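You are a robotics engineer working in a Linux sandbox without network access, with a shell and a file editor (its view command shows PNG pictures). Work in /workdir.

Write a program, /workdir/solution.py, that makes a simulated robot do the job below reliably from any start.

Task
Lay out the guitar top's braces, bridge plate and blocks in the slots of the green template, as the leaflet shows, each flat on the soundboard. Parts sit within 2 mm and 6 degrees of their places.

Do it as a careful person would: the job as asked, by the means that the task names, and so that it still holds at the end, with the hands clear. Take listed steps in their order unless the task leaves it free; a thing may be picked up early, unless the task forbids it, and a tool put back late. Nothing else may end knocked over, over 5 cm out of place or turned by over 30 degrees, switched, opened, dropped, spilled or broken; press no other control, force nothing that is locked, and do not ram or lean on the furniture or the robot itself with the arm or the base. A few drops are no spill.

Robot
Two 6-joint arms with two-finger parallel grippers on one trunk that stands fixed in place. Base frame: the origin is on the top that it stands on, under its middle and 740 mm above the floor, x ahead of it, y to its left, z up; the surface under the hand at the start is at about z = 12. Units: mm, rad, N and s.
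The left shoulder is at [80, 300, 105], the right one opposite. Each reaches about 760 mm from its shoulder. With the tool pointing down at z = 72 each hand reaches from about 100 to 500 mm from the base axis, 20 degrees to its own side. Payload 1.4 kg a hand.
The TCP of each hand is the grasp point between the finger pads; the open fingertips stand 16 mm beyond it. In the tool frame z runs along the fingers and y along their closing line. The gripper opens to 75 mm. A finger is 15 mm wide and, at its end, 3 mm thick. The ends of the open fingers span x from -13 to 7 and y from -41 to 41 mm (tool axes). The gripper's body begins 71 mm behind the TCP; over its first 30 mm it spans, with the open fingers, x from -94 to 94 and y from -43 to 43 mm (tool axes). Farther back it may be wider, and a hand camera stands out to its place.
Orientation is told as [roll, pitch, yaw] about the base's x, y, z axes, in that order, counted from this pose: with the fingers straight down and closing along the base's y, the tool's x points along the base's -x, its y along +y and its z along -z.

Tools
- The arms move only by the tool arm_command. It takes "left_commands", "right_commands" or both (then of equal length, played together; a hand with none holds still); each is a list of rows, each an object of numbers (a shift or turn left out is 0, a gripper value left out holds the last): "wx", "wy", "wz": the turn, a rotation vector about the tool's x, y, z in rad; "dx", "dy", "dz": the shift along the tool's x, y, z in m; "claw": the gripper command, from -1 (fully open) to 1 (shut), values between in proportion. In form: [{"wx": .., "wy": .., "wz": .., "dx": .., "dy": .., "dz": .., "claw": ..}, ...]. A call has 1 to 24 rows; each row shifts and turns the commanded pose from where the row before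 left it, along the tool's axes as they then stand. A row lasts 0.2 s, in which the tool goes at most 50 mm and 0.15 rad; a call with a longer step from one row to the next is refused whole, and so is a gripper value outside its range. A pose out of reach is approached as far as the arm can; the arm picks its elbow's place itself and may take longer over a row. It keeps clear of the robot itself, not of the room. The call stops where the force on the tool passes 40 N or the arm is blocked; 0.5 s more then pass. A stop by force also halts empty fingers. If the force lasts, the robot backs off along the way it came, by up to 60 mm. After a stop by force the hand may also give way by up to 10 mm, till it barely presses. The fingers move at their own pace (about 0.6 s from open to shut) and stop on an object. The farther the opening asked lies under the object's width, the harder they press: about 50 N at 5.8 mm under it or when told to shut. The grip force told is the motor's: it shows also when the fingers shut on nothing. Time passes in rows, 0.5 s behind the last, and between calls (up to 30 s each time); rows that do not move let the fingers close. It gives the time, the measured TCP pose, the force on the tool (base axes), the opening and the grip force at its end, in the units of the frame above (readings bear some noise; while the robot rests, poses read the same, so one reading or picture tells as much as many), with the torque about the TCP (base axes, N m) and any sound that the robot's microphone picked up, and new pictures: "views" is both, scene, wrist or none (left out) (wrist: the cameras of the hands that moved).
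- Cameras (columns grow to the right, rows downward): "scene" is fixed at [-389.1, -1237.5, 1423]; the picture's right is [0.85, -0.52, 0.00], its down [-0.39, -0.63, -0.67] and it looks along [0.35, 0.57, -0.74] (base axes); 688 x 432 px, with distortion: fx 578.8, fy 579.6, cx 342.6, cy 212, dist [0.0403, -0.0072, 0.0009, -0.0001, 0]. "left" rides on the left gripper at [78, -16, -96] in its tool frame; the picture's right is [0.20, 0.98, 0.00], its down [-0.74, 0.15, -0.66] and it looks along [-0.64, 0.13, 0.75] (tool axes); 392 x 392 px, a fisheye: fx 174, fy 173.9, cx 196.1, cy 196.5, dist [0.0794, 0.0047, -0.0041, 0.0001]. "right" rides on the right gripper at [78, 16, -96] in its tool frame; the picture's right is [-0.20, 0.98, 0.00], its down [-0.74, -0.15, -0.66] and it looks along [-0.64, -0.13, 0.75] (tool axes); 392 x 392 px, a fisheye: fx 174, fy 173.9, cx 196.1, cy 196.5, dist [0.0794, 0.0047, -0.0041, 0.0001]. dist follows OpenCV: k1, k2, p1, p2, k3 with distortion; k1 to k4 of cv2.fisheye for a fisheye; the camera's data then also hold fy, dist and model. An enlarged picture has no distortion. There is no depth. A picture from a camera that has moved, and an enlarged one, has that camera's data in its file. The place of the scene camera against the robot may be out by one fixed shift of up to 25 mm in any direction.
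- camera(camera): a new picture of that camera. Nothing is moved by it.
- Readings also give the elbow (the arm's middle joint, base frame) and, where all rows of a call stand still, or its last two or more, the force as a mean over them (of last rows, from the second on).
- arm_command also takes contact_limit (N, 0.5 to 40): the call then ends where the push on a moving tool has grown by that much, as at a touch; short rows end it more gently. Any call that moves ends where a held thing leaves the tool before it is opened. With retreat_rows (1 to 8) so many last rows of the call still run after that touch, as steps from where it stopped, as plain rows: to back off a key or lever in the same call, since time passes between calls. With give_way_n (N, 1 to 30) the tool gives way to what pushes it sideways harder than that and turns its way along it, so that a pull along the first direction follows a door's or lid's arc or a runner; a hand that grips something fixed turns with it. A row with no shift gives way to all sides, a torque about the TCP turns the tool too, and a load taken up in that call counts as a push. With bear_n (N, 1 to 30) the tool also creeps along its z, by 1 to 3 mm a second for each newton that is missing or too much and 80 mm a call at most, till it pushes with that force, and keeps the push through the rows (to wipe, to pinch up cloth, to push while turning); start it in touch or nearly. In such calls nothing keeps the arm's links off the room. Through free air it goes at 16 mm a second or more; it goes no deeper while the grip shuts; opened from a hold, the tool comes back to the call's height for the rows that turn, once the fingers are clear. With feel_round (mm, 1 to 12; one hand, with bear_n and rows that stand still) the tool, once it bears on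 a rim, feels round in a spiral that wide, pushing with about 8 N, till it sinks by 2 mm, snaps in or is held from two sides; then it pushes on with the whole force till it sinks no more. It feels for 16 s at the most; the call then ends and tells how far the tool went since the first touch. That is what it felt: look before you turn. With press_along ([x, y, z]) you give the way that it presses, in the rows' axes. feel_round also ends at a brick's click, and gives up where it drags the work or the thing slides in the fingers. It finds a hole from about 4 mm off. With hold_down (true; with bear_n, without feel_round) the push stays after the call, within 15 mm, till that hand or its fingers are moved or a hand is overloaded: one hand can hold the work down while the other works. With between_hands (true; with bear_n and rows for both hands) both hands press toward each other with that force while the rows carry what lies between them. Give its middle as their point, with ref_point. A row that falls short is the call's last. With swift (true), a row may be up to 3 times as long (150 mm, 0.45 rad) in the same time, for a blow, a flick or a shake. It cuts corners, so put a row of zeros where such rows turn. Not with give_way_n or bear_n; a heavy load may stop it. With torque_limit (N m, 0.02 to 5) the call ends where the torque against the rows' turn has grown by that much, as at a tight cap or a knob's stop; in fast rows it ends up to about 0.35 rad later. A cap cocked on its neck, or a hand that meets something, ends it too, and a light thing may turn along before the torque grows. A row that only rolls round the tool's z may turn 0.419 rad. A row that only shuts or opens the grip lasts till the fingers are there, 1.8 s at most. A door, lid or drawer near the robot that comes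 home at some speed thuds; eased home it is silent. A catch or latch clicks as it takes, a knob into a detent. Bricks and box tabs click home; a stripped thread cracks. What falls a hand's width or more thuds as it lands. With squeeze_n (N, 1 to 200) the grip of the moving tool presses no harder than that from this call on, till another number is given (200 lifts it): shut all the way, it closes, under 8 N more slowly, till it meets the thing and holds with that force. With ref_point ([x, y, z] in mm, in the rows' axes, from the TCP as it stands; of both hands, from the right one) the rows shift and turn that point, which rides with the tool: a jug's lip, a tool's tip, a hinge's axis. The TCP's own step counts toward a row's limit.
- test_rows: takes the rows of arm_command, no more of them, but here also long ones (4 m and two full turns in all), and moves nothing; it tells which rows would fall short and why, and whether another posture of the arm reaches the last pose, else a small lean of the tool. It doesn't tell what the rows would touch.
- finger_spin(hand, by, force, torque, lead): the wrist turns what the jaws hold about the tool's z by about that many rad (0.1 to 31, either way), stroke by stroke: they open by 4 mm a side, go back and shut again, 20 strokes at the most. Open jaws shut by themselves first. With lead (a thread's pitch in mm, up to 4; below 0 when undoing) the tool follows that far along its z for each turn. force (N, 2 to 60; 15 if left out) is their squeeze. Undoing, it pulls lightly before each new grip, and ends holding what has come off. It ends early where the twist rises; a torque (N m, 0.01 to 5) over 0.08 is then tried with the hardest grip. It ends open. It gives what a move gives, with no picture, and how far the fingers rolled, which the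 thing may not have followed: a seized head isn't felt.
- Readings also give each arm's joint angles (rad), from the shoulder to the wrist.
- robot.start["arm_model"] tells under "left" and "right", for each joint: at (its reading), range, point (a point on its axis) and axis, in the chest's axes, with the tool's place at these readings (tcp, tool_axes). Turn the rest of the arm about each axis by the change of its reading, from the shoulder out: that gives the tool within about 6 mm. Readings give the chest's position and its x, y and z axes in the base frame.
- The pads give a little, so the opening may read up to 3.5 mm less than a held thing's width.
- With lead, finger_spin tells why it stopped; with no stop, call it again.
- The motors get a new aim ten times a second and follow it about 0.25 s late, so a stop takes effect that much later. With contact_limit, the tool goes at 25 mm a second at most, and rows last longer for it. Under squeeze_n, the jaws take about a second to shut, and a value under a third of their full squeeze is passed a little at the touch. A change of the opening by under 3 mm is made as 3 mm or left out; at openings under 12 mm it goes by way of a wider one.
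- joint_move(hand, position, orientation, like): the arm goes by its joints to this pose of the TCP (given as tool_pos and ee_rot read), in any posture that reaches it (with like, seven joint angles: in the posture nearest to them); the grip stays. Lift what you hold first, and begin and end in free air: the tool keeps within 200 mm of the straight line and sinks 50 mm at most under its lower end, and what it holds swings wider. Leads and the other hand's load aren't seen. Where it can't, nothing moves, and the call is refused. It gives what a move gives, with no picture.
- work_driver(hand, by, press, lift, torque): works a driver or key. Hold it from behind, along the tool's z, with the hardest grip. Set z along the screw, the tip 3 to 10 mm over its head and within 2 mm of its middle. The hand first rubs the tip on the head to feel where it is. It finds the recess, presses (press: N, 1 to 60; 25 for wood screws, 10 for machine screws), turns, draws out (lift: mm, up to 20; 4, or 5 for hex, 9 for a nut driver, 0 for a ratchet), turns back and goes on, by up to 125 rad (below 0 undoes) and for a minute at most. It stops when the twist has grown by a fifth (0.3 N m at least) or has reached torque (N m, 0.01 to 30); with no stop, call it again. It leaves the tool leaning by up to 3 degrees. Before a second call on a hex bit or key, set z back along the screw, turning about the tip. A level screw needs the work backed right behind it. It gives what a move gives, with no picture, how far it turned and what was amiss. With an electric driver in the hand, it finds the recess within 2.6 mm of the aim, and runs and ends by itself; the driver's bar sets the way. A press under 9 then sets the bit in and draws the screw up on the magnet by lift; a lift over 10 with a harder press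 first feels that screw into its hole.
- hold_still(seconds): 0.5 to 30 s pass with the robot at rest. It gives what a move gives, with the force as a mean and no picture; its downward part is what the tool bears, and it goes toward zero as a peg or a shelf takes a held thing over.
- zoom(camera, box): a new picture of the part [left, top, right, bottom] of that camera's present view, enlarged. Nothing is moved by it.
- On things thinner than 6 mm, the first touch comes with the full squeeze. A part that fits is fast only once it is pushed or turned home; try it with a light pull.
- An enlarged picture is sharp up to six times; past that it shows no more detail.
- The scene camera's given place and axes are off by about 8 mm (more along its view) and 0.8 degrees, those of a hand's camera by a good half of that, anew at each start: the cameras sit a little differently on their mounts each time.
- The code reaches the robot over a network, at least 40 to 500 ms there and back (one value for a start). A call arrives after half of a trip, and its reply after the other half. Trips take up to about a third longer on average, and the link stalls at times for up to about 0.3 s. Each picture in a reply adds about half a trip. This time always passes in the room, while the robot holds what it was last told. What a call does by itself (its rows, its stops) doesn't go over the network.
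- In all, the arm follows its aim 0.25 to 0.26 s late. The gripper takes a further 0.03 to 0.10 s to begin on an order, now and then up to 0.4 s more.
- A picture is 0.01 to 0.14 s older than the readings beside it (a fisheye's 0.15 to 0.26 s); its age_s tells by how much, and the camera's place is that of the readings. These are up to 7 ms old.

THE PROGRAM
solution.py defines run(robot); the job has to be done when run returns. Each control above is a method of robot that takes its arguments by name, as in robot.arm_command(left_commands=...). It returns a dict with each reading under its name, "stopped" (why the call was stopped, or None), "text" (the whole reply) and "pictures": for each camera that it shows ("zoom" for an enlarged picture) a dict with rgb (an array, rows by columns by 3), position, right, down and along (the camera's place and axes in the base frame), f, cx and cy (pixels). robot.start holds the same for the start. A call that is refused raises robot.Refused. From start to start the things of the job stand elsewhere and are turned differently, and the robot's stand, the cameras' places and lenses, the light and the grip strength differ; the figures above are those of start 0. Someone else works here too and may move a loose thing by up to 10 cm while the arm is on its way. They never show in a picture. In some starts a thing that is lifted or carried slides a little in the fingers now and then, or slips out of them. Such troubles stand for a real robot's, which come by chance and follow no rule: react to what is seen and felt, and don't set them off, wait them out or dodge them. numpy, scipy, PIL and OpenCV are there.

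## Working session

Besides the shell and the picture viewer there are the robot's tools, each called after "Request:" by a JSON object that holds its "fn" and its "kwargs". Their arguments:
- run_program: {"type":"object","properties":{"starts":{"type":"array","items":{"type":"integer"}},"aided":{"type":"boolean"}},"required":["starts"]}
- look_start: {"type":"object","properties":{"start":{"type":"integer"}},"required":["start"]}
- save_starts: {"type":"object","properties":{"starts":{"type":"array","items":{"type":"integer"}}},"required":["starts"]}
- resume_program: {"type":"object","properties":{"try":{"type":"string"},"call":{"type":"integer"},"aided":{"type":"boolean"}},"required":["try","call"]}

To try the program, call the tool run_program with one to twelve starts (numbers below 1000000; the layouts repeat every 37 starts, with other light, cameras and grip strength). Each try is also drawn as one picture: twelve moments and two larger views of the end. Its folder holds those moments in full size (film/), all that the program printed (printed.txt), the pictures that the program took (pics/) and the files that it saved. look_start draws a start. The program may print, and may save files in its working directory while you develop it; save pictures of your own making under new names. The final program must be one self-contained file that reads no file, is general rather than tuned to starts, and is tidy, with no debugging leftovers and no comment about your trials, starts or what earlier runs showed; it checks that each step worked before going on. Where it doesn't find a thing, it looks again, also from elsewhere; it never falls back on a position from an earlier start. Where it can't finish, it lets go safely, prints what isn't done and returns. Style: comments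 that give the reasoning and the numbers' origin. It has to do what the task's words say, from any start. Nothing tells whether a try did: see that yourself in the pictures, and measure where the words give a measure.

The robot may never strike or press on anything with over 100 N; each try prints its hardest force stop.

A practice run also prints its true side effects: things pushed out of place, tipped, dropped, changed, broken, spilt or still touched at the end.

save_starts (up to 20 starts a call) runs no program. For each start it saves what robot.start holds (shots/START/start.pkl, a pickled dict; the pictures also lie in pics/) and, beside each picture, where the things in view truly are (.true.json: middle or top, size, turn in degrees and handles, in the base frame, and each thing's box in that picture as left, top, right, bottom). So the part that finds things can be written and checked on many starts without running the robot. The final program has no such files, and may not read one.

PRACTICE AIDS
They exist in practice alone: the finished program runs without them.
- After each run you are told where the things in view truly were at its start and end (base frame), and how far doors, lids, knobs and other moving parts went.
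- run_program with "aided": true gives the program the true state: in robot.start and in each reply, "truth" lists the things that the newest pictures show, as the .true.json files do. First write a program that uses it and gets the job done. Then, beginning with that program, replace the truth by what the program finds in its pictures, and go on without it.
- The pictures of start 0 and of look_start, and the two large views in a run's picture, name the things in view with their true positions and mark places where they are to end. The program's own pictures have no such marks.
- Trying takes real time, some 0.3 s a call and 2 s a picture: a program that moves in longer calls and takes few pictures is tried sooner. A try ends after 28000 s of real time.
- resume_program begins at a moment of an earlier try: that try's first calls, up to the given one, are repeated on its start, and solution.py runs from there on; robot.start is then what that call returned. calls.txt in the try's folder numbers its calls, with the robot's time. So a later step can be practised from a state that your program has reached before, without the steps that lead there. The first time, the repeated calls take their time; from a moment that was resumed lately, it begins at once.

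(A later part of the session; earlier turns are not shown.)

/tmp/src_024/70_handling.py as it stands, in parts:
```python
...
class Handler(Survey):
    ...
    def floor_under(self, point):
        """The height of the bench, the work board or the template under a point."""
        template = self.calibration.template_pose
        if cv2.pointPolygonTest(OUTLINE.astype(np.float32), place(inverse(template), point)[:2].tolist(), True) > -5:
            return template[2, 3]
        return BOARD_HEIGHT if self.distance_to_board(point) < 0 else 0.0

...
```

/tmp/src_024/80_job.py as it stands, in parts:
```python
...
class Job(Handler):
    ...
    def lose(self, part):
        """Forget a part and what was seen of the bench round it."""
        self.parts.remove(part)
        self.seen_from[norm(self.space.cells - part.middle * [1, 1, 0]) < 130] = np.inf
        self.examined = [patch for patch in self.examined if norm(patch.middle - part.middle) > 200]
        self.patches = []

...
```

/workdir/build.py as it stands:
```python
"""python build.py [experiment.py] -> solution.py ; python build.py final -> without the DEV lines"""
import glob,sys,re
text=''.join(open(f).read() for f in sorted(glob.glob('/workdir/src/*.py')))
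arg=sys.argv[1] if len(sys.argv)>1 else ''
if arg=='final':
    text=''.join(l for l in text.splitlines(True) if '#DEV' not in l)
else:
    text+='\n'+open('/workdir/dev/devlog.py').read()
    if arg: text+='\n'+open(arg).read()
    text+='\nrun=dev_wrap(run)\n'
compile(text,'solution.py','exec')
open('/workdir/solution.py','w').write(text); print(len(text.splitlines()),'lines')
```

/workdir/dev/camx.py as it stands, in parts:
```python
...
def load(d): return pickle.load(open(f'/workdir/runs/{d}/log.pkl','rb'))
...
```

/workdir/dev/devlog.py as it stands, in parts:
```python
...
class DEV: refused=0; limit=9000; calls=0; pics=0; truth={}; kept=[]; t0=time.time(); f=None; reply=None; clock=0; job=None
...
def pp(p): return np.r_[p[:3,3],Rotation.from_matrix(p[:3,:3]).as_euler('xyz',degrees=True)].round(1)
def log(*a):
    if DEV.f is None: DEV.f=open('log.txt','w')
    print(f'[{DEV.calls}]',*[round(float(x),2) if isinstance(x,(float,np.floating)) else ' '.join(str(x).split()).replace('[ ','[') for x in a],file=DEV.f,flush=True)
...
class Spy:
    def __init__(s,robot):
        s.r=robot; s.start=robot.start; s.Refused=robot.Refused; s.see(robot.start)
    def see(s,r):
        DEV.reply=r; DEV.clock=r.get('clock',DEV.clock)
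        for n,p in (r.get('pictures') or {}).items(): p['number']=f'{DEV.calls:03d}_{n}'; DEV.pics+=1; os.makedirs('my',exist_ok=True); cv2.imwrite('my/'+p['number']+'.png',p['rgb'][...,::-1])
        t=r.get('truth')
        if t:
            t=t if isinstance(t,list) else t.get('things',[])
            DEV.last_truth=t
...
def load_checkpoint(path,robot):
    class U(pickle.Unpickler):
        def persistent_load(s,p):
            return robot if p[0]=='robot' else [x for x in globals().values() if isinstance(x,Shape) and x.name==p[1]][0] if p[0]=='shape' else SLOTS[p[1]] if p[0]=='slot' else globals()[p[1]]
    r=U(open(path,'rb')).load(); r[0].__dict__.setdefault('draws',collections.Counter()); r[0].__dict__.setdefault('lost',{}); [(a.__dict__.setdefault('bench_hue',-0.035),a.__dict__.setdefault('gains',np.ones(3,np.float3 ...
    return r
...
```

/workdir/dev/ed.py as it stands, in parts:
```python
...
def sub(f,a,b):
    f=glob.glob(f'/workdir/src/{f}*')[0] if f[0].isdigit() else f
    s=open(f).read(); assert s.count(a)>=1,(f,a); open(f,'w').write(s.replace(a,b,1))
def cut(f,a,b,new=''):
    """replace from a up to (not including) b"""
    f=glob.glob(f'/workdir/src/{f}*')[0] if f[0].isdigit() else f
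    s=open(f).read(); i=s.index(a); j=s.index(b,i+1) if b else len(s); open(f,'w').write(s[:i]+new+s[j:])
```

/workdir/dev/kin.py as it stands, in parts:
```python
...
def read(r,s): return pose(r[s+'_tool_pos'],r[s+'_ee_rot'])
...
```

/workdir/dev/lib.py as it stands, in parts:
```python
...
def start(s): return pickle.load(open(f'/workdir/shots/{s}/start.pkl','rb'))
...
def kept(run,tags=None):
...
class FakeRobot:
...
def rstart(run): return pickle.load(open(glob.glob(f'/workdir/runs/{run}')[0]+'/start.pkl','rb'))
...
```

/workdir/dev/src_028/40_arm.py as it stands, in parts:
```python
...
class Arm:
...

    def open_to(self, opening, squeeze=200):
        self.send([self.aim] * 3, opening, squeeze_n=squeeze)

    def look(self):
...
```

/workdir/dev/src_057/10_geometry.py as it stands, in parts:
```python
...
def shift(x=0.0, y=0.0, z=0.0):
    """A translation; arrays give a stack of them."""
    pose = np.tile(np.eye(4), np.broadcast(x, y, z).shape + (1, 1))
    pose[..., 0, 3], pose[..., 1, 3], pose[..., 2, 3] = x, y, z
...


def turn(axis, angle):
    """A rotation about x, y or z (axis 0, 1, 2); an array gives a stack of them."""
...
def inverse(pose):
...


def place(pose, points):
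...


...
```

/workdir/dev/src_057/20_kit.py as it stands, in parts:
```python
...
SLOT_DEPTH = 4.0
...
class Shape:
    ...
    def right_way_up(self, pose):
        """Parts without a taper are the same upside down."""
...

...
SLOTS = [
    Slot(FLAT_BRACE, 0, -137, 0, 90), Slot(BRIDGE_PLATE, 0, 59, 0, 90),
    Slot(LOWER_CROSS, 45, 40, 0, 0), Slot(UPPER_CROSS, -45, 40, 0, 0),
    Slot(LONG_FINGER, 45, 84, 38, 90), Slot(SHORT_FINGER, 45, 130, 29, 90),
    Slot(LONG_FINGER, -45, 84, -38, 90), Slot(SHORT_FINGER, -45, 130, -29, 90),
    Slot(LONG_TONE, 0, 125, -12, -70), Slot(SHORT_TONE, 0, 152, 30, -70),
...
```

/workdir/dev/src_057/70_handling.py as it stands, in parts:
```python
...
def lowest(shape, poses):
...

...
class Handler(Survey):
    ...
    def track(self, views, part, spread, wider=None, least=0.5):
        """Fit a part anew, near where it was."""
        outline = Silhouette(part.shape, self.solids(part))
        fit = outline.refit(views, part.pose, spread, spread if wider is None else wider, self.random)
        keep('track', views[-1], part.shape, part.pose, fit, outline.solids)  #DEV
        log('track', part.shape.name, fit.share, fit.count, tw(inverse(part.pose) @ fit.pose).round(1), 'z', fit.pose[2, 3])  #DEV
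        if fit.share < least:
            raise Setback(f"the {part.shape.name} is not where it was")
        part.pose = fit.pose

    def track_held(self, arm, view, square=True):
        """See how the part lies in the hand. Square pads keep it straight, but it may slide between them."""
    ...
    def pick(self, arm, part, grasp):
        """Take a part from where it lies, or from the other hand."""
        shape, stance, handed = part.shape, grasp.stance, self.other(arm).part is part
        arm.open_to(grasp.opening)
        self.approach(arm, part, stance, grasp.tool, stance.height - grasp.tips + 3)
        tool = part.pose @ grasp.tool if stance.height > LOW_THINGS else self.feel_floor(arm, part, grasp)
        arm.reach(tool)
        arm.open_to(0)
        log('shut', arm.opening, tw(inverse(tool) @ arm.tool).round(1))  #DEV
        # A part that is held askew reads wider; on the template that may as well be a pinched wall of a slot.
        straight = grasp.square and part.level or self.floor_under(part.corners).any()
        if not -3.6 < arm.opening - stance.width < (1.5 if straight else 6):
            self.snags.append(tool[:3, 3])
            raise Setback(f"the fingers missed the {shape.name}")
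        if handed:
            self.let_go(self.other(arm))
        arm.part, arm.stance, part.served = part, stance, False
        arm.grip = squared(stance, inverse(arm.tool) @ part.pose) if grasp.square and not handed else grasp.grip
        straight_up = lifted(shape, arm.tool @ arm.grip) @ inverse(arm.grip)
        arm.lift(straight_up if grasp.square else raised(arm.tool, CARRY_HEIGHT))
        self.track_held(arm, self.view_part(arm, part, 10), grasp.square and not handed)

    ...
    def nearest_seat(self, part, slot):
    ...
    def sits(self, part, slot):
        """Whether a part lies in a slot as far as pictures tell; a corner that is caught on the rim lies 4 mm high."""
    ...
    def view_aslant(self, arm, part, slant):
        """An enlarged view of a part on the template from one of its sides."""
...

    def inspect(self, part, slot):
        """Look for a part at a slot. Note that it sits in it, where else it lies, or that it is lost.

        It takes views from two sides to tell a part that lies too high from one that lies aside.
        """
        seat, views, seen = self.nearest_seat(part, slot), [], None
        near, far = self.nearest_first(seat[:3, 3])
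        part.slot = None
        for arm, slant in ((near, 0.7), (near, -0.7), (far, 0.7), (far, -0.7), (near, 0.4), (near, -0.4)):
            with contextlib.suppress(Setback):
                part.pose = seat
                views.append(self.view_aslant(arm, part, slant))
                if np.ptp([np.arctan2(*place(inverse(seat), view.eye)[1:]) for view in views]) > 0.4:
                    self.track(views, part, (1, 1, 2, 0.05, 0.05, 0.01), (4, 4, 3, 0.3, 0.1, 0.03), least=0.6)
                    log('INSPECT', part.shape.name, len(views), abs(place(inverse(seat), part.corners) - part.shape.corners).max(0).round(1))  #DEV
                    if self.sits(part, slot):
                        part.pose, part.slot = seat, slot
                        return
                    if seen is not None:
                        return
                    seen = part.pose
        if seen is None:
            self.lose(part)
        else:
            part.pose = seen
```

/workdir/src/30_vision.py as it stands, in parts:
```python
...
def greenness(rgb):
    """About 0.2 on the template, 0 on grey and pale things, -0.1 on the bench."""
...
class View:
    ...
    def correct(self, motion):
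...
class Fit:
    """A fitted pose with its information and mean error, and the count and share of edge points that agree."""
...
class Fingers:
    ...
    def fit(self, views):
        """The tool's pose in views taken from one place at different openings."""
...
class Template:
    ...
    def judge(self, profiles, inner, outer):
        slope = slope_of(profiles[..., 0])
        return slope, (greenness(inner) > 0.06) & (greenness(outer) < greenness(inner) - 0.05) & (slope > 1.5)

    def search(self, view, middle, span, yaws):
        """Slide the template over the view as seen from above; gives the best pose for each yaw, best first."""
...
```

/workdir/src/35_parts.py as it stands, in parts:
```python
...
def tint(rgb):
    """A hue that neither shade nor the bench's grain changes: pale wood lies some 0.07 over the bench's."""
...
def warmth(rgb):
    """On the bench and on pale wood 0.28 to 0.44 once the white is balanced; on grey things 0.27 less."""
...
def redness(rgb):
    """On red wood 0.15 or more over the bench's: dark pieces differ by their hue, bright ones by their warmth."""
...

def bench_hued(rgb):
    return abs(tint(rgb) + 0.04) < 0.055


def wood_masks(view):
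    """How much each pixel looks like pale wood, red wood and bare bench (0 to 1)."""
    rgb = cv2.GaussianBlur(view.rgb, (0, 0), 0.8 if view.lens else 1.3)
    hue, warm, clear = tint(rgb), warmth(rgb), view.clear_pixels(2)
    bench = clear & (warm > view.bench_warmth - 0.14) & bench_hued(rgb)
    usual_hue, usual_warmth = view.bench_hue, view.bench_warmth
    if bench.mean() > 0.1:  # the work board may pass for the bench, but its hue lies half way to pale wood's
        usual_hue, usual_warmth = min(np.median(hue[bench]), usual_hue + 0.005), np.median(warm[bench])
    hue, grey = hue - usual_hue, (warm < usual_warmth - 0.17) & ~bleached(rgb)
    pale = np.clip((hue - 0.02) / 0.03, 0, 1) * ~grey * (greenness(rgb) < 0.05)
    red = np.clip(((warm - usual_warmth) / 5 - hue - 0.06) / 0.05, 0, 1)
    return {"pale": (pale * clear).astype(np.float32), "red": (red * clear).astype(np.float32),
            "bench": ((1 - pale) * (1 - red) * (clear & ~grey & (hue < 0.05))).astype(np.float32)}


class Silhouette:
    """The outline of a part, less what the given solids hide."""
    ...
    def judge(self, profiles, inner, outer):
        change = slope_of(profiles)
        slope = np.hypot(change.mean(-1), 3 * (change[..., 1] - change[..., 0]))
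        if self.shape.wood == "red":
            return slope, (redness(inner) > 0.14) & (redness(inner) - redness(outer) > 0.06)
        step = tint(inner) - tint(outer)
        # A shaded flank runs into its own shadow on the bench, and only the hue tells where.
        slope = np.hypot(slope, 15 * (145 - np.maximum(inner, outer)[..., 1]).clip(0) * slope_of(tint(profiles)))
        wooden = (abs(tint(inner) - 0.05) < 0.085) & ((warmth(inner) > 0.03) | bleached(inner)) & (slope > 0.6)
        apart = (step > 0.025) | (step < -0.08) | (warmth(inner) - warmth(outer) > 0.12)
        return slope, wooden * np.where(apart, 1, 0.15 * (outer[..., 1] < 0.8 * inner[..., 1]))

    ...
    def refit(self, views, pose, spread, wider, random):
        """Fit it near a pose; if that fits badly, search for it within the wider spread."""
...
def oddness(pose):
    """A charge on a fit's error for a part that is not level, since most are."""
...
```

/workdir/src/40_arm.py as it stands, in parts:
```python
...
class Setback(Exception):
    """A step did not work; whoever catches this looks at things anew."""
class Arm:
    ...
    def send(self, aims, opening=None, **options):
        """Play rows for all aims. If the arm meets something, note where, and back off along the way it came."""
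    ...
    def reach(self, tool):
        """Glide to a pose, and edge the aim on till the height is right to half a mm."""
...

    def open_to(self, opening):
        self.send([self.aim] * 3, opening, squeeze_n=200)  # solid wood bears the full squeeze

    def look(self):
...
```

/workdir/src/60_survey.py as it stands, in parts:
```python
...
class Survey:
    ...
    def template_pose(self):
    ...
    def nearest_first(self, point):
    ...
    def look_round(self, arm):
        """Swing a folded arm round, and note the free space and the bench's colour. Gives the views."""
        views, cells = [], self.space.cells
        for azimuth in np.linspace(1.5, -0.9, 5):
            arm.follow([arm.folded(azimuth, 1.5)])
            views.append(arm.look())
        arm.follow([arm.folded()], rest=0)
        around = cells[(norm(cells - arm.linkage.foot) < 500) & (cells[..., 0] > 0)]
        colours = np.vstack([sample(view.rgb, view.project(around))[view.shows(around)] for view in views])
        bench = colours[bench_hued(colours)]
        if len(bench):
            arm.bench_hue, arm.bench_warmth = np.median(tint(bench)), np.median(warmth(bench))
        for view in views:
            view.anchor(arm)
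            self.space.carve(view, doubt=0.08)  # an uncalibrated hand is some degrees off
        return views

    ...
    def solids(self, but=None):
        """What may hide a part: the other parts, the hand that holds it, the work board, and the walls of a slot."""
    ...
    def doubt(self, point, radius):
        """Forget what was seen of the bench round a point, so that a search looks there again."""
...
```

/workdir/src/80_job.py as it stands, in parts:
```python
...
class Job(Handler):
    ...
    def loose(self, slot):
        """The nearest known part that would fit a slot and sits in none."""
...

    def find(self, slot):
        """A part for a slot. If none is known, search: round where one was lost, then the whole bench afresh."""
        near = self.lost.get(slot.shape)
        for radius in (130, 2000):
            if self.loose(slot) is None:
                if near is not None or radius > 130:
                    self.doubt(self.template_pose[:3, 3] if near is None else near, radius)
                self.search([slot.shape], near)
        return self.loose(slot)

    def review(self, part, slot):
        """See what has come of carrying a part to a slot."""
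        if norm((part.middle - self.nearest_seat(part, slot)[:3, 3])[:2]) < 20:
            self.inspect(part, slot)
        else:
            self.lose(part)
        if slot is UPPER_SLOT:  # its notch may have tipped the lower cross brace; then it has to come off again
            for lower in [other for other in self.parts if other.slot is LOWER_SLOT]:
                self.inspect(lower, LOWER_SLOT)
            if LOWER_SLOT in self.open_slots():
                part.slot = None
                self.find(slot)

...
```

View /workdir/view/a.png

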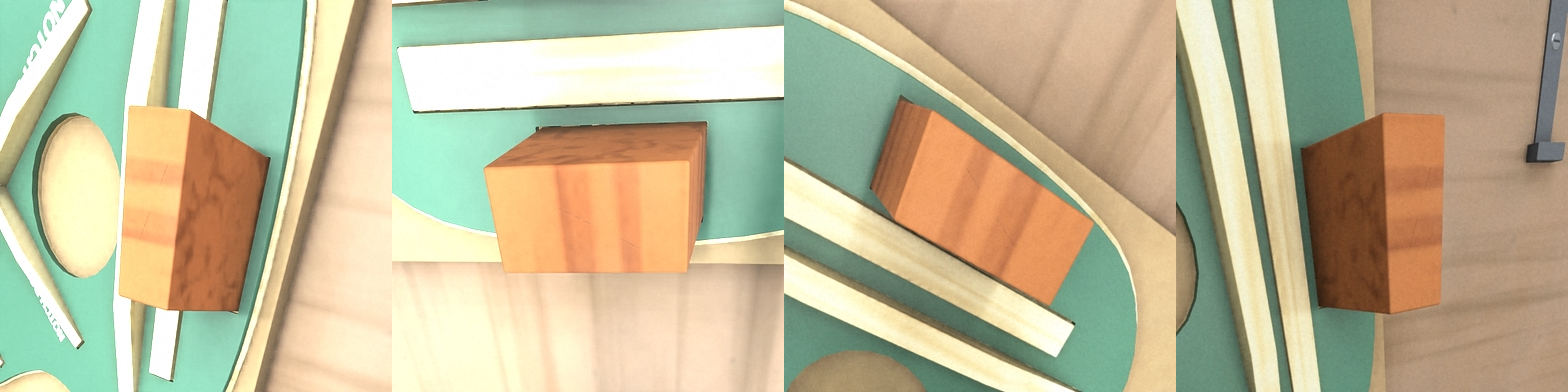

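```bash
cd /workdir && PYTHONPATH=dev python - <<'E'
from ed import *
sub('30','(greenness(inner) > 0.06) & (greenness(outer)','(greenness(inner) > 0.03) & (greenness(outer)')
sub('35','''def bench_hued(rgb):
    return abs(tint(rgb) + 0.04) < 0.055
''','''def bench_like(rgb, usual_warmth):
    """The wall may have the bench's hue too, but not half its warmth."""
    return (abs(tint(rgb) + 0.045) < 0.055) & (warmth(rgb) > usual_warmth - 0.14)
''')
sub('35','bench = clear & (warm > view.bench_warmth - 0.14) & bench_hued(rgb)','bench = clear & bench_like(rgb, view.bench_warmth)')
sub('60','colours[bench_hued(colours)]','colours[bench_like(colours, arm.bench_warmth)]')
sub('35','''            return slope, (redness(inner) > 0.14) & (redness(inner) - redness(outer) > 0.06)
''','''            faded = np.clip((inner[..., 1] - 150) / 700, 0, 0.07)  # in strong light its red burns out
            return slope, (redness(inner) > 0.14 - faded) & (redness(inner) - redness(outer) > 0.06)
''')
sub('40','''    def open_to(self, opening):
        self.send([self.aim] * 3, opening, squeeze_n=200)  # solid wood bears the full squeeze
''','''    def open_to(self, opening, squeeze=200):
        self.send([self.aim] * 3, opening, squeeze_n=squeeze)  # solid wood bears the full squeeze
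''')
sub('70','''        arm.reach(tool)
        arm.open_to(0)
''','''        on_board = self.floor_under(part.corners).any()
        arm.reach(tool)
        if on_board:  # a part that is caught in a slot does not yield, so the hand is given time to
            arm.open_to(0, squeeze=7)
        arm.open_to(0)
''')
sub('70','''        straight = grasp.square and part.level or self.floor_under(part.corners).any()
''','''        straight = grasp.square and part.level or on_board
''')
cut('70','''    def inspect(self, part, slot):''',None,'''    def fits_by(self, seat, part, views):
        """Fits of a part that may have fallen over by its slot, and lie on its side or with its top in the slot."""
        shape, spread = part.shape, (3, 3, 3, 0.15, 0.1, 0.1)
        for roll in np.radians([-130, -90, -45, 45, 90, 130]):
            pose = turn(0, roll) @ shift(*-shape.middle)
            pose = seat @ shift(z=SLOT_DEPTH - 1 - lowest(shape, pose)) @ pose
            yield Silhouette(shape, self.solids(part)).refit(views, pose, spread, spread, self.random)

    def inspect(self, part, slot):
        """Look for a part at a slot. Note that it sits in it, where else it lies, or that it is lost.

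        It takes views from two sides to tell a part that lies too high from one that lies aside.
        """
        seat, views, fits = self.nearest_seat(part, slot), [], []
        near, far = self.nearest_first(seat[:3, 3])
        part.slot = None
        for arm, slant in ((near, 0.7), (near, -0.7), (far, 0.7), (far, -0.7), (near, 0.4), (near, -0.4),
                           (near, 1.1), (near, -1.1), (far, 1.1), (far, -1.1)):
            with contextlib.suppress(Setback):
                part.pose = seat
                views.append(self.view_aslant(arm, part, slant))
                if np.ptp([np.arctan2(*place(inverse(seat), view.eye)[1:]) for view in views]) > 0.4:
                    fits.append(self.track(views, part, (1, 1, 2, 0.05, 0.05, 0.01), (4, 4, 3, 0.3, 0.1, 0.03), 0))
                    log('INSPECT', part.shape.name, len(views), abs(place(inverse(seat), part.corners) - part.shape.corners).max(0).round(1))  #DEV
                    if fits[-1].share > 0.6 and self.sits(part, slot):
                        part.pose, part.slot = seat, slot
                        return
            if len(fits) > 3 or sum(fit.share > 0.6 for fit in fits) > 1:
                break
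        if fits and not part.shape.thin:
            fits += self.fits_by(seat, part, views)
        log('RIVALS', [(round(float(f.error), 2), round(float(f.share), 2), pp(inverse(seat) @ f.pose)[3]) for f in fits])  #DEV
        best = min(fits, key=lambda fit: fit.error + oddness(fit.pose), default=Fit(seat))
        part.pose = best.pose if best.share > 0.6 else seat
        if best.share <= 0.6:
            self.lose(part)
''')
sub('70','''            raise Setback(f"the {part.shape.name} is not where it was")
        part.pose = fit.pose
''','''            raise Setback(f"the {part.shape.name} is not where it was")
        part.pose = fit.pose
        return fit
''')
cut('80','''    def find(self, slot):''','''    def review(''','''    def find(self, slot):
        """A part for a slot. Search where one of its kind was lost; if then none is known, the whole bench afresh."""
        near = self.lost.pop(slot.shape, None)
        if near is not None:
            self.doubt(near, 130)
        if near is not None or self.loose(slot) is None:
            self.search([slot.shape], near)
        if self.loose(slot) is None:
            self.doubt(self.template_pose[:3, 3], 2000)
            self.search([slot.shape], near)
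        return self.loose(slot)

''')
E
tail -42 src/70_handling.py; grep -n "def find" -A16 src/80_job.py; cat dev/ed.py
```

```text
        """An enlarged view of a part on the template from one of its sides."""
        self.look_at(arm, part.corners, 190 + 0.3 * part.shape.length, unit(UP + slant * part.pose[:3, 1]))
        view = arm.zoom(grown(part.corners, 20))
        self.pin([arm.look(), view])
        return view

    def fits_by(self, seat, part, views):
        """Fits of a part that may have fallen over by its slot, and lie on its side or with its top in the slot."""
        shape, spread = part.shape, (3, 3, 3, 0.15, 0.1, 0.1)
        for roll in np.radians([-130, -90, -45, 45, 90, 130]):
            pose = turn(0, roll) @ shift(*-shape.middle)
            pose = seat @ shift(z=SLOT_DEPTH - 1 - lowest(shape, pose)) @ pose
            yield Silhouette(shape, self.solids(part)).refit(views, pose, spread, spread, self.random)

    def inspect(self, part, slot):
        """Look for a part at a slot. Note that it sits in it, where else it lies, or that it is lost.

        It takes views from two sides to tell a part that lies too high from one that lies aside.
        """
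        seat, views, fits = self.nearest_seat(part, slot), [], []
        near, far = self.nearest_first(seat[:3, 3])
        part.slot = None
        for arm, slant in ((near, 0.7), (near, -0.7), (far, 0.7), (far, -0.7), (near, 0.4), (near, -0.4),
                           (near, 1.1), (near, -1.1), (far, 1.1), (far, -1.1)):
            with contextlib.suppress(Setback):
                part.pose = seat
                views.append(self.view_aslant(arm, part, slant))
                if np.ptp([np.arctan2(*place(inverse(seat), view.eye)[1:]) for view in views]) > 0.4:
                    fits.append(self.track(views, part, (1, 1, 2, 0.05, 0.05, 0.01), (4, 4, 3, 0.3, 0.1, 0.03), 0))
                    log('INSPECT', part.shape.name, len(views), abs(place(inverse(seat), part.corners) - part.shape.corners).max(0).round(1))  #DEV
                    if fits[-1].share > 0.6 and self.sits(part, slot):
                        part.pose, part.slot = seat, slot
                        return
            if len(fits) > 3 or sum(fit.share > 0.6 for fit in fits) > 1:
                break
        if fits and not part.shape.thin:
            fits += self.fits_by(seat, part, views)
        log('RIVALS', [(round(float(f.error), 2), round(float(f.share), 2), pp(inverse(seat) @ f.pose)[3]) for f in fits])  #DEV
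        best = min(fits, key=lambda fit: fit.error + oddness(fit.pose), default=Fit(seat))
        part.pose = best.pose if best.share > 0.6 else seat
        if best.share <= 0.6:
            self.lose(part)
257:    def find(self, slot):
258-        """A part for a slot. Search where one of its kind was lost; if then none is known, the whole bench afresh."""
259-        near = self.lost.pop(slot.shape, None)
260-        if near is not None:
261-            self.doubt(near, 130)
262-        if near is not None or self.loose(slot) is None:
263-            self.search([slot.shape], near)
264-        if self.loose(slot) is None:
265-            self.doubt(self.template_pose[:3, 3], 2000)
266-            self.search([slot.shape], near)
267-        return self.loose(slot)
268-
269-    def review(self, part, slot):
270-        """See what has come of carrying a part to a slot."""
271-        if norm((part.middle - self.nearest_seat(part, slot)[:3, 3])[:2]) < 20:
272-            self.inspect(part, slot)
273-        else:
import glob
def sub(f,a,b):
    f=glob.glob(f'/workdir/src/{f}*')[0] if f[0].isdigit() else f
    s=open(f).read(); assert s.count(a)>=1,(f,a); open(f,'w').write(s.replace(a,b,1))
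def cut(f,a,b,new=''):
    """replace from a up to (not including) b"""
    f=glob.glob(f'/workdir/src/{f}*')[0] if f[0].isdigit() else f
    s=open(f).read(); i=s.index(a); j=s.index(b,i+1) if b else len(s); open(f,'w').write(s[:i]+new+s[j:])
```

```bash
cd /workdir && grep -n "def right_way_up" -A8 src/20_kit.py && PYTHONPATH=dev python - <<'E'
from ed import *
sub('70','''        part.pose = best.pose if best.share > 0.6 else seat
        if best.share <= 0.6:
            self.lose(part)
''','''        if best.share > 0.6:
            part.pose = part.shape.right_way_up(best.pose)
        else:
            part.pose = seat
            self.lose(part)
''')
sub('70','def fits_by(self, seat, part, views):','def toppled_fits(self, views, part, seat):')
sub('70','self.fits_by(seat, part, views)','self.toppled_fits(views, part, seat)')
sub('70','# a part that is caught in a slot does not yield, so the hand is given time to','# a part that is caught in a slot does not yield: shut slowly, so that the hand can')
E
cd dev && cat > t81.py <<'E'
from lib import *
run='063_start1008'
for cp,ns in ((688,(678,682,687)),(734,(710,713,721)),(765,(744,747,752)),(1388,(1370,1373))):
    job=load_checkpoint(f'/workdir/runs/{run}/cp/{cp}.pkl',FakeRobot(rstart(run)))[0]; job.__class__=Job
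    arms={a.side:a for a in job.arms}; V=[]
    for tag,n,views,fit in kept(run,lambda t,n:t=='sight' and (n in ns or cp==1388 and 1366<n<1374)):
        v=views[1]; a=arms[v.side]; v.rgb=np.minimum(v.rgb*a.gains,255*min(a.gains[0],1)); v.bench_hue,v.bench_warmth=a.bench_hue,a.bench_warmth
        v.correct(job.template_pose@inverse(fit.pose)); V.append(v)
    slot=SLOTS[7 if cp<1388 else 11]; part=job.loose(slot) if cp<1388 else [p for p in job.parts if p.slot is slot][0]; seat=job.nearest_seat(part,slot); part.pose=seat
    t=time.time(); fits=[job.track(V,part,(1,1,2,.05,.05,.01),(4,4,3,.3,.1,.03),0)]; fits+=job.toppled_fits(V,part,seat)
    print(cp,len(V),round(time.time()-t,1),[(round(float(f.error+oddness(f.pose)),2),round(float(f.share),2),int(pp(inverse(seat)@f.pose)[3])) for f in fits])
E
python t81.py
```

```text
96:    def right_way_up(self, pose):
97-        """Parts without a taper are the same upside down."""
98-        return pose @ shift(z=self.height) @ turn(1, np.pi) if pose[2, 2] < 0 and not self.taper else pose
99-
100-    def rim(self, eyes):
101-        """For eyes in the part's frame: which edge points are on its outline, and the way out of that."""
102-        sight = eyes[..., None, :] - self.edge_points
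103-        outward = unit(np.cross(self.edge_ways, sight))
104-        outward *= np.sign(dot(outward, self.faces_a + self.faces_b))[..., None]
track short finger brace 0.83 112 [-1.2 -0.5  2.1 -0.9  5.6  0.9] z 16.98
688 3 1.9 [(1.45, 0.83, 0), (3.77, 0.41, -156), (4.12, 0.33, -64), (2.22, 0.68, -1), (2.39, 0.64, 4), (3.91, 0.38, 103), (4.34, 0.27, 116)]
track short finger brace 0.42 65 [ 0.1 -0.5  3.1  0.1 -0.3  0.3] z 17.98
734 3 2.0 [(3.37, 0.42, 0), (2.38, 0.78, -131), (3.35, 0.53, -75), (3.05, 0.62, -35), (3.91, 0.36, 49), (3.67, 0.42, 103), (3.64, 0.42, 106)]
track short finger brace 0.29 45 [ 0.2 -0.5  3.   4.3  0.9 -0. ] z 17.88
765 3 2.0 [(3.92, 0.29, 4), (2.9, 0.63, -132), (2.96, 0.65, -82), (3.79, 0.4, -73), (4.09, 0.38, 44), (3.98, 0.38, 103), (4.08, 0.33, 108)]
track neck block 0.74 84 [-0.6  0.8  0.2 -0.2  0.5  0.5] z 15.15
1388 2 1.8 [(1.76, 0.74, 0), (4.8, 0.2, -138), (4.85, 0.15, -95), (5.08, 0.09, -44), (4.61, 0.2, 41), (4.95, 0.12, 85), (4.72, 0.25, 123)]
```

```bash
cd /workdir && python build.py && sed -n '686,690p' runs/063_start1008/calls.txt | cut -c1-150; grep -n "^688\|^734" runs/063_start1008/cp/index.txt
```

```text
2715 lines
686 1466.3 s zoom
687 1466.8 s camera
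688 1468.3 s arm_command
689 1470.1 s arm_command
690 1475.7 s arm_command
13:688 1468.3 272.2 106.9
14:734 1576.4 105.8 257.2
```

Request:
{"fn": "resume_program", "kwargs": {"try": "063_start1008", "call": 688}}

```text
start 1008: the program ran to its end; ended at 1468 s after 0 calls; force stops 0; side effects: none; picture: runs/064_start1008/film.png
truly, at the start (base frame, mm): lower cross brace middle [146.0, -44.0, 8.0], turned 108.0 degrees; upper cross brace middle [217.0, -429.0, 8.0], turned 18.0 degrees; transverse bar middle [159.0, 244.0, 8.0], turned -101.0 degrees; flat brace middle [253.0, 124.0, 3.0], turned 0.0 degrees; long tone bar middle [350.0, -595.0, 7.0], turned 97.0 degrees; short tone bar middle [164.0, -556.0, 7.0], turned -172.0 degrees; long finger brace middle [382.0, 288.0, 6.0], turned -165.0 degrees; short finger brace middle [437.0, 183.0, 6.0], turned -19.0 degrees; long finger brace middle [607.0, -437.0, 6.0], turned 114.0 degrees; short finger brace middle [287.0, -544.0, 6.0], turned 8.0 degrees; bridge plate middle [419.0, -497.0, 10.0], turned 0.0 degrees; neck block middle [241.0, 263.0, 29.0], turned 167.0 degrees; end block middle [505.0, 252.0, 33.0], turned 5.0 degrees; maple spacer middle [359.0, 385.0, 5.0], turned -87.0 degrees; pole piece middle [299.0, 375.0, 19.0], turned -90.0 degrees; pickup cover middle [429.0, 440.0, 12.0], turned -95.0 degrees
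truly, at the end (base frame, mm): lower cross brace middle [382.0, -159.0, 23.0], turned -45.0 degrees; upper cross brace middle [325.0, -159.0, 23.0], turned -135.0 degrees; transverse bar middle [159.0, 244.0, 8.0], turned -101.0 degrees; flat brace middle [354.0, 7.0, 18.0], turned 0.0 degrees; long tone bar middle [350.0, -595.0, 7.0], turned 97.0 degrees; short tone bar middle [164.0, -556.0, 7.0], turned -172.0 degrees; long finger brace middle [268.0, -163.0, 21.0], turned 135.0 degrees; short finger brace middle [242.0, -202.0, 23.0], turned -44.0 degrees; bridge plate middle [354.0, -189.0, 17.0], turned -90.0 degrees; neck block middle [241.0, 263.0, 29.0], turned 167.0 degrees; end block middle [505.0, 252.0, 33.0], turned 5.0 degrees; leaflet middle [620.0, -175.0, 133.0], turned -94.0 degrees
Traceback (most recent call last):
  File "solution.py", line 2663, in wrapped
    try: fn(Spy(robot))
         ~~^^^^^^^^^^^^
  File "solution.py", line 2609, in run
    job = Job(robot)
  File "solution.py", line 2322, in __init__
    super().__init__(robot)
    ~~~~~~~~~~~~~~~~^^^^^^^
  File "solution.py", line 1949, in __init__
    super().__init__(robot)
    ~~~~~~~~~~~~~~~~^^^^^^^
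  File "solution.py", line 1544, in __init__
    self.arms = [Arm(robot, side) for side in ("left", "right")]
                 ~~~^^^^^^^^^^^^^
  File "solution.py", line 954, in __init__
    self.first_picture = start["pictures"][side]
                         ~~~~~~~~~~~~~~~~~^^^^^^
KeyError: 'left'
```

```bash
cd /workdir && python - <<'E'
s=open('dev/devlog.py').read()
s=s.replace("s.r=robot; s.start=robot.start; s.Refused=robot.Refused; s.see(robot.start)","s.r=robot; s.start=robot.start; s.Refused=robot.Refused; s.see(robot.start)\n        if s.start['clock']>1: s.start={**pickle.load(open('/workdir/shots/0/start.pkl','rb')),**{k:v for k,v in s.start.items() if k!='pictures'}}")
open('dev/devlog.py','w').write(s)
E
python build.py
```

```text
2716 lines
```

Request:
{"fn": "resume_program", "kwargs": {"try": "063_start1008", "call": 688}}

```text
start 1008: the program ran to its end; ended at 2368 s after 422 calls; force stops 0; side effects: none; picture: runs/065_start1008/film.png
truly, at the start (base frame, mm): lower cross brace middle [146.0, -44.0, 8.0], turned 108.0 degrees; upper cross brace middle [217.0, -429.0, 8.0], turned 18.0 degrees; transverse bar middle [159.0, 244.0, 8.0], turned -101.0 degrees; flat brace middle [253.0, 124.0, 3.0], turned 0.0 degrees; long tone bar middle [350.0, -595.0, 7.0], turned 97.0 degrees; short tone bar middle [164.0, -556.0, 7.0], turned -172.0 degrees; long finger brace middle [382.0, 288.0, 6.0], turned -165.0 degrees; short finger brace middle [437.0, 183.0, 6.0], turned -19.0 degrees; long finger brace middle [607.0, -437.0, 6.0], turned 114.0 degrees; short finger brace middle [287.0, -544.0, 6.0], turned 8.0 degrees; bridge plate middle [419.0, -497.0, 10.0], turned 0.0 degrees; neck block middle [241.0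, 263.0, 29.0], turned 167.0 degrees; end block middle [505.0, 252.0, 33.0], turned 5.0 degrees; maple spacer middle [359.0, 385.0, 5.0], turned -87.0 degrees; pole piece middle [299.0, 375.0, 19.0], turned -90.0 degrees; pickup cover middle [429.0, 440.0, 12.0], turned -95.0 degrees
truly, at the end (base frame, mm): lower cross brace middle [382.0, -159.0, 23.0], turned -45.0 degrees; upper cross brace middle [325.0, -159.0, 23.0], turned -135.0 degrees; transverse bar middle [354.0, -16.0, 23.0], turned 0.0 degrees; flat brace middle [354.0, 7.0, 18.0], turned 0.0 degrees; long tone bar middle [341.0, -255.0, 22.0], turned -160.0 degrees; short tone bar middle [383.0, -282.0, 22.0], turned -160.0 degrees; long finger brace middle [268.0, -163.0, 21.0], turned 135.0 degrees; short finger brace middle [241.0, -202.0, 21.0], turned 135.0 degrees; long finger brace middle [440.0, -163.0, 21.0], turned -135.0 degrees; bridge plate middle [354.0, -189.0, 17.0], turned -90.0 degrees; neck block middle [354.0, 32.0, 44.0], turned 90.0 degrees; end block middle [354.0, -338.0, 48.0], turned -90.0 degrees; pole piece middle [254.0, 375.0, 19.0], turned -90.0 degrees; bar magnet middle [247.0, 630.0, 5.0], turned -86.0 degrees; maple spacer middle [359.0, 485.0, 5.0], turned -93.0 degrees; maple spacer middle [359.0, 385.0, 5.0], turned -87.0 degrees
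All parts sit in their slots.
```

```bash
cd /workdir && grep -v "glide off\|\] box\|settle\|sight \|CHECKPOINT" runs/065_start1008/log.txt | head -22 | cut -c1-170; grep "INSPECT" runs/065_start1008/log.txt | awk '{print $(NF-3)}' | sort | uniq -c
```

```text
[688] restored /workdir/runs/063_start1008/cp/688.pkl 0.4
[688] FOUND flat brace [89. -118. 15.] 179 [0. 0.]
[688] FOUND neck block [-12. -0. 2.] 179 [0.1 -0.5]
[688] FOUND long finger brace [-353. 274. 15.] -160 [0. 0.]
[688] FOUND transverse bar [-11. 2. 2.] 179 [0.1 0.4]
[688] FOUND short finger brace [-59. 343. 17.] 127 [-0.9 5.6]
[688] FOUND end block [-10. -2. 0.] 0 [0.1 0. ]
[688] FOUND lower cross brace [223. -116. 15.] -154 [0. 0.]
[688] FOUND short tone bar [-17. -1. 1.] -1 [0.4 -0. ]
[688] FOUND short finger brace [165. 340. 15.] 36 [0. 0.]
[688] FOUND long tone bar [-17. -3. 2.] 0 [-0.2 -0.2]
[688] FOUND bridge plate [-79. 307. 7.] -91 [0. 0.]
[688] FOUND long finger brace [-181. 272. 15.] -70 [0. 0.]
[688] FOUND upper cross brace [95. 270. 15.] -154 [0. 0.]
[688] ===== 7 short finger brace [228.5 -201.7 17. -0.9 5.6 135.1]
[689] plan direct short finger brace 0.0 right [1. 0. 22. 180. 0. 180.]
[696] track short finger brace 1.0 38 [-2.6 2.8 0.3 1.3 -0.1 -0.1] z 17.45
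[698] track short finger brace 1.0 40 [0.2 0.4 0.4 0.6 -0.1 -0.1] z 17.87
[702] floor at 20.23 part 17.77 [19.] rise 1.23 planned 23.05 False
[707] shut 6.5 [-0.7 0.5 -0.2 0.1 -0.2 -0.3]
[709] track short finger brace 0.95 20 [0.5 -0.1 0.1 0.3 0.1 0.2] z 48.07
[715] track short finger brace 0.76 16 [0. -0.1 0. 0. 0.1 0.1] z 27.5
     19 2
      1 3
```

Request:
{"fn": "resume_program", "kwargs": {"try": "063_start1008", "call": 734}}

```text
start 1008: the program ran to its end; ended at 3082 s after 691 calls; force stops 1, the hardest at 67 N; side effects: none; picture: runs/066_start1008/film.png
truly, at the start (base frame, mm): lower cross brace middle [146.0, -44.0, 8.0], turned 108.0 degrees; upper cross brace middle [217.0, -429.0, 8.0], turned 18.0 degrees; transverse bar middle [159.0, 244.0, 8.0], turned -101.0 degrees; flat brace middle [253.0, 124.0, 3.0], turned 0.0 degrees; long tone bar middle [350.0, -595.0, 7.0], turned 97.0 degrees; short tone bar middle [164.0, -556.0, 7.0], turned -172.0 degrees; long finger brace middle [382.0, 288.0, 6.0], turned -165.0 degrees; short finger brace middle [437.0, 183.0, 6.0], turned -19.0 degrees; long finger brace middle [607.0, -437.0, 6.0], turned 114.0 degrees; short finger brace middle [287.0, -544.0, 6.0], turned 8.0 degrees; bridge plate middle [419.0, -497.0, 10.0], turned 0.0 degrees; neck block middle [241.0, 263.0, 29.0], turned 167.0 degrees; end block middle [505.0, 252.0, 33.0], turned 5.0 degrees; maple spacer middle [359.0, 385.0, 5.0], turned -87.0 degrees; pole piece middle [299.0, 375.0, 19.0], turned -90.0 degrees; pickup cover middle [429.0, 440.0, 12.0], turned -95.0 degrees
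truly, at the end (base frame, mm): lower cross brace middle [382.0, -159.0, 23.0], turned -45.0 degrees; upper cross brace middle [325.0, -159.0, 23.0], turned -135.0 degrees; transverse bar middle [354.0, -16.0, 23.0], turned 180.0 degrees; flat brace middle [354.0, 7.0, 18.0], turned 0.0 degrees; long tone bar middle [342.0, -255.0, 22.0], turned -160.0 degrees; short tone bar middle [383.0, -282.0, 22.0], turned -160.0 degrees; long finger brace middle [268.0, -163.0, 21.0], turned 135.0 degrees; short finger brace middle [242.0, -202.0, 21.0], turned -45.0 degrees; bridge plate middle [354.0, -189.0, 17.0], turned -90.0 degrees; neck block middle [354.0, 32.0, 44.0], turned 90.0 degrees; end block middle [354.0, -338.0, 48.0], turned -90.0 degrees; maple spacer middle [359.0, 485.0, 5.0], turned -93.0 degrees; maple spacer middle [359.0, 385.0, 5.0], turned -87.0 degrees; pickup cover middle [429.0, 440.0, 12.0], turned -95.0 degrees
Setback with the short finger brace: the short finger brace is not where it was.
The short finger brace has to be set upright.
Setback with the short finger brace: the fingers missed the short finger brace.
Setback with the short finger brace: the short finger brace is not where it was.
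The short finger brace has to be set upright.
The short finger brace has to be set upright.
All parts sit in their slots.
```

```bash
cd /workdir && grep -v "glide off\|\] box\|settle\|sight \|CHECKPOINT\|FOUND" runs/066_start1008/log.txt | awk '/===== 8/{exit} 1' | cut -c1-230
```

```text
[734] restored /workdir/runs/063_start1008/cp/734.pkl 0.2
[734] ===== 7 short finger brace [228.6 -194.8 21.5 -35.5 -0.5 135.1]
[735] plan direct short finger brace 0.0 right [1. -0. 22. 180. 0. -0.]
[739] track short finger brace 0.56 29 [-0.7 0.1 1.6 -0.6 1.5 -0.4] z 22.78
[739] SETBACK the short finger brace is not where it was
[748] track short finger brace 0.71 74 [3.2 -5. 5. -23.9 -2.1 -0.1] z 19.95
[748] INSPECT short finger brace 2 [3.2 5.4 7.2]
[753] track short finger brace 0.26 41 [0.2 -0.5 3.1 4.1 0.1 0.1] z 17.98
[753] INSPECT short finger brace 3 [0.3 1.4 3.4]
[757] track short finger brace 0.25 46 [0.9 -0.9 1.9 -1.8 -3.3 0.3] z 16.82
[757] INSPECT short finger brace 4 [0.9 1. 3.2]
[762] track short finger brace 0.29 75 [0.1 -0.3 2.9 6.5 0.1 0.4] z 17.86
[762] INSPECT short finger brace 5 [0.2 1.8 3.4]
[762] RIVALS [(2.23, 0.71, np.float64(-23.9)), (3.91, 0.26, np.float64(4.1)), (4.01, 0.25, np.float64(-1.8)), (3.9, 0.29, np.float64(6.5)), (1.47, 0.84, np.float64(-131.6)), (2.68, 0.63, np.float64(-85.5)), (2.85, 0.54, np.float64
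[762] ===== 7 short finger brace [229.6 -194.5 26.4 -131.6 -0.5 135. ]
[763] plan relay short finger brace 100.0 7.08 right False 3.09 [6.1 -14.5 3.6 80.9 -7.4 -159.9] 12.0 [24. -490.1 3.5 -90. 0. -89.3]
[770] track short finger brace 0.95 40 [-1.8 -1. 1.8 0. 0.3 -0.3] z 25.89
[772] track short finger brace 1.0 40 [-0.6 -0.8 0.7 0.5 -0. -0.1] z 25.98
[776] floor at 18.44 part 19.41 [19.] rise -0.56 planned 13.6 False
[779] shut 0.0 [1.5 -0.2 -0.5 0.1 0.5 -0.3]
[779] SETBACK the fingers missed the short finger brace
[789] track short finger brace 0.65 68 [0.4 -0.4 1.9 4.4 0.3 0.1] z 16.87
[789] INSPECT short finger brace 2 [0.5 1.4 2.3]
```

```bash
cd /workdir && ls && wc -l src/* && ls runs | tail -5
```

```text
build.py
dev
pics
runs
shots
solution.py
src
start0
view
   199 src/10_geometry.py
   155 src/20_kit.py
   359 src/30_vision.py
   207 src/35_parts.py
   272 src/40_arm.py
   233 src/50_space.py
    68 src/55_grasps.py
   391 src/60_survey.py
   387 src/70_handling.py
   346 src/80_job.py
  2617 total
063_start1089
063_start91
064_start1008
065_start1008
066_start1008
```

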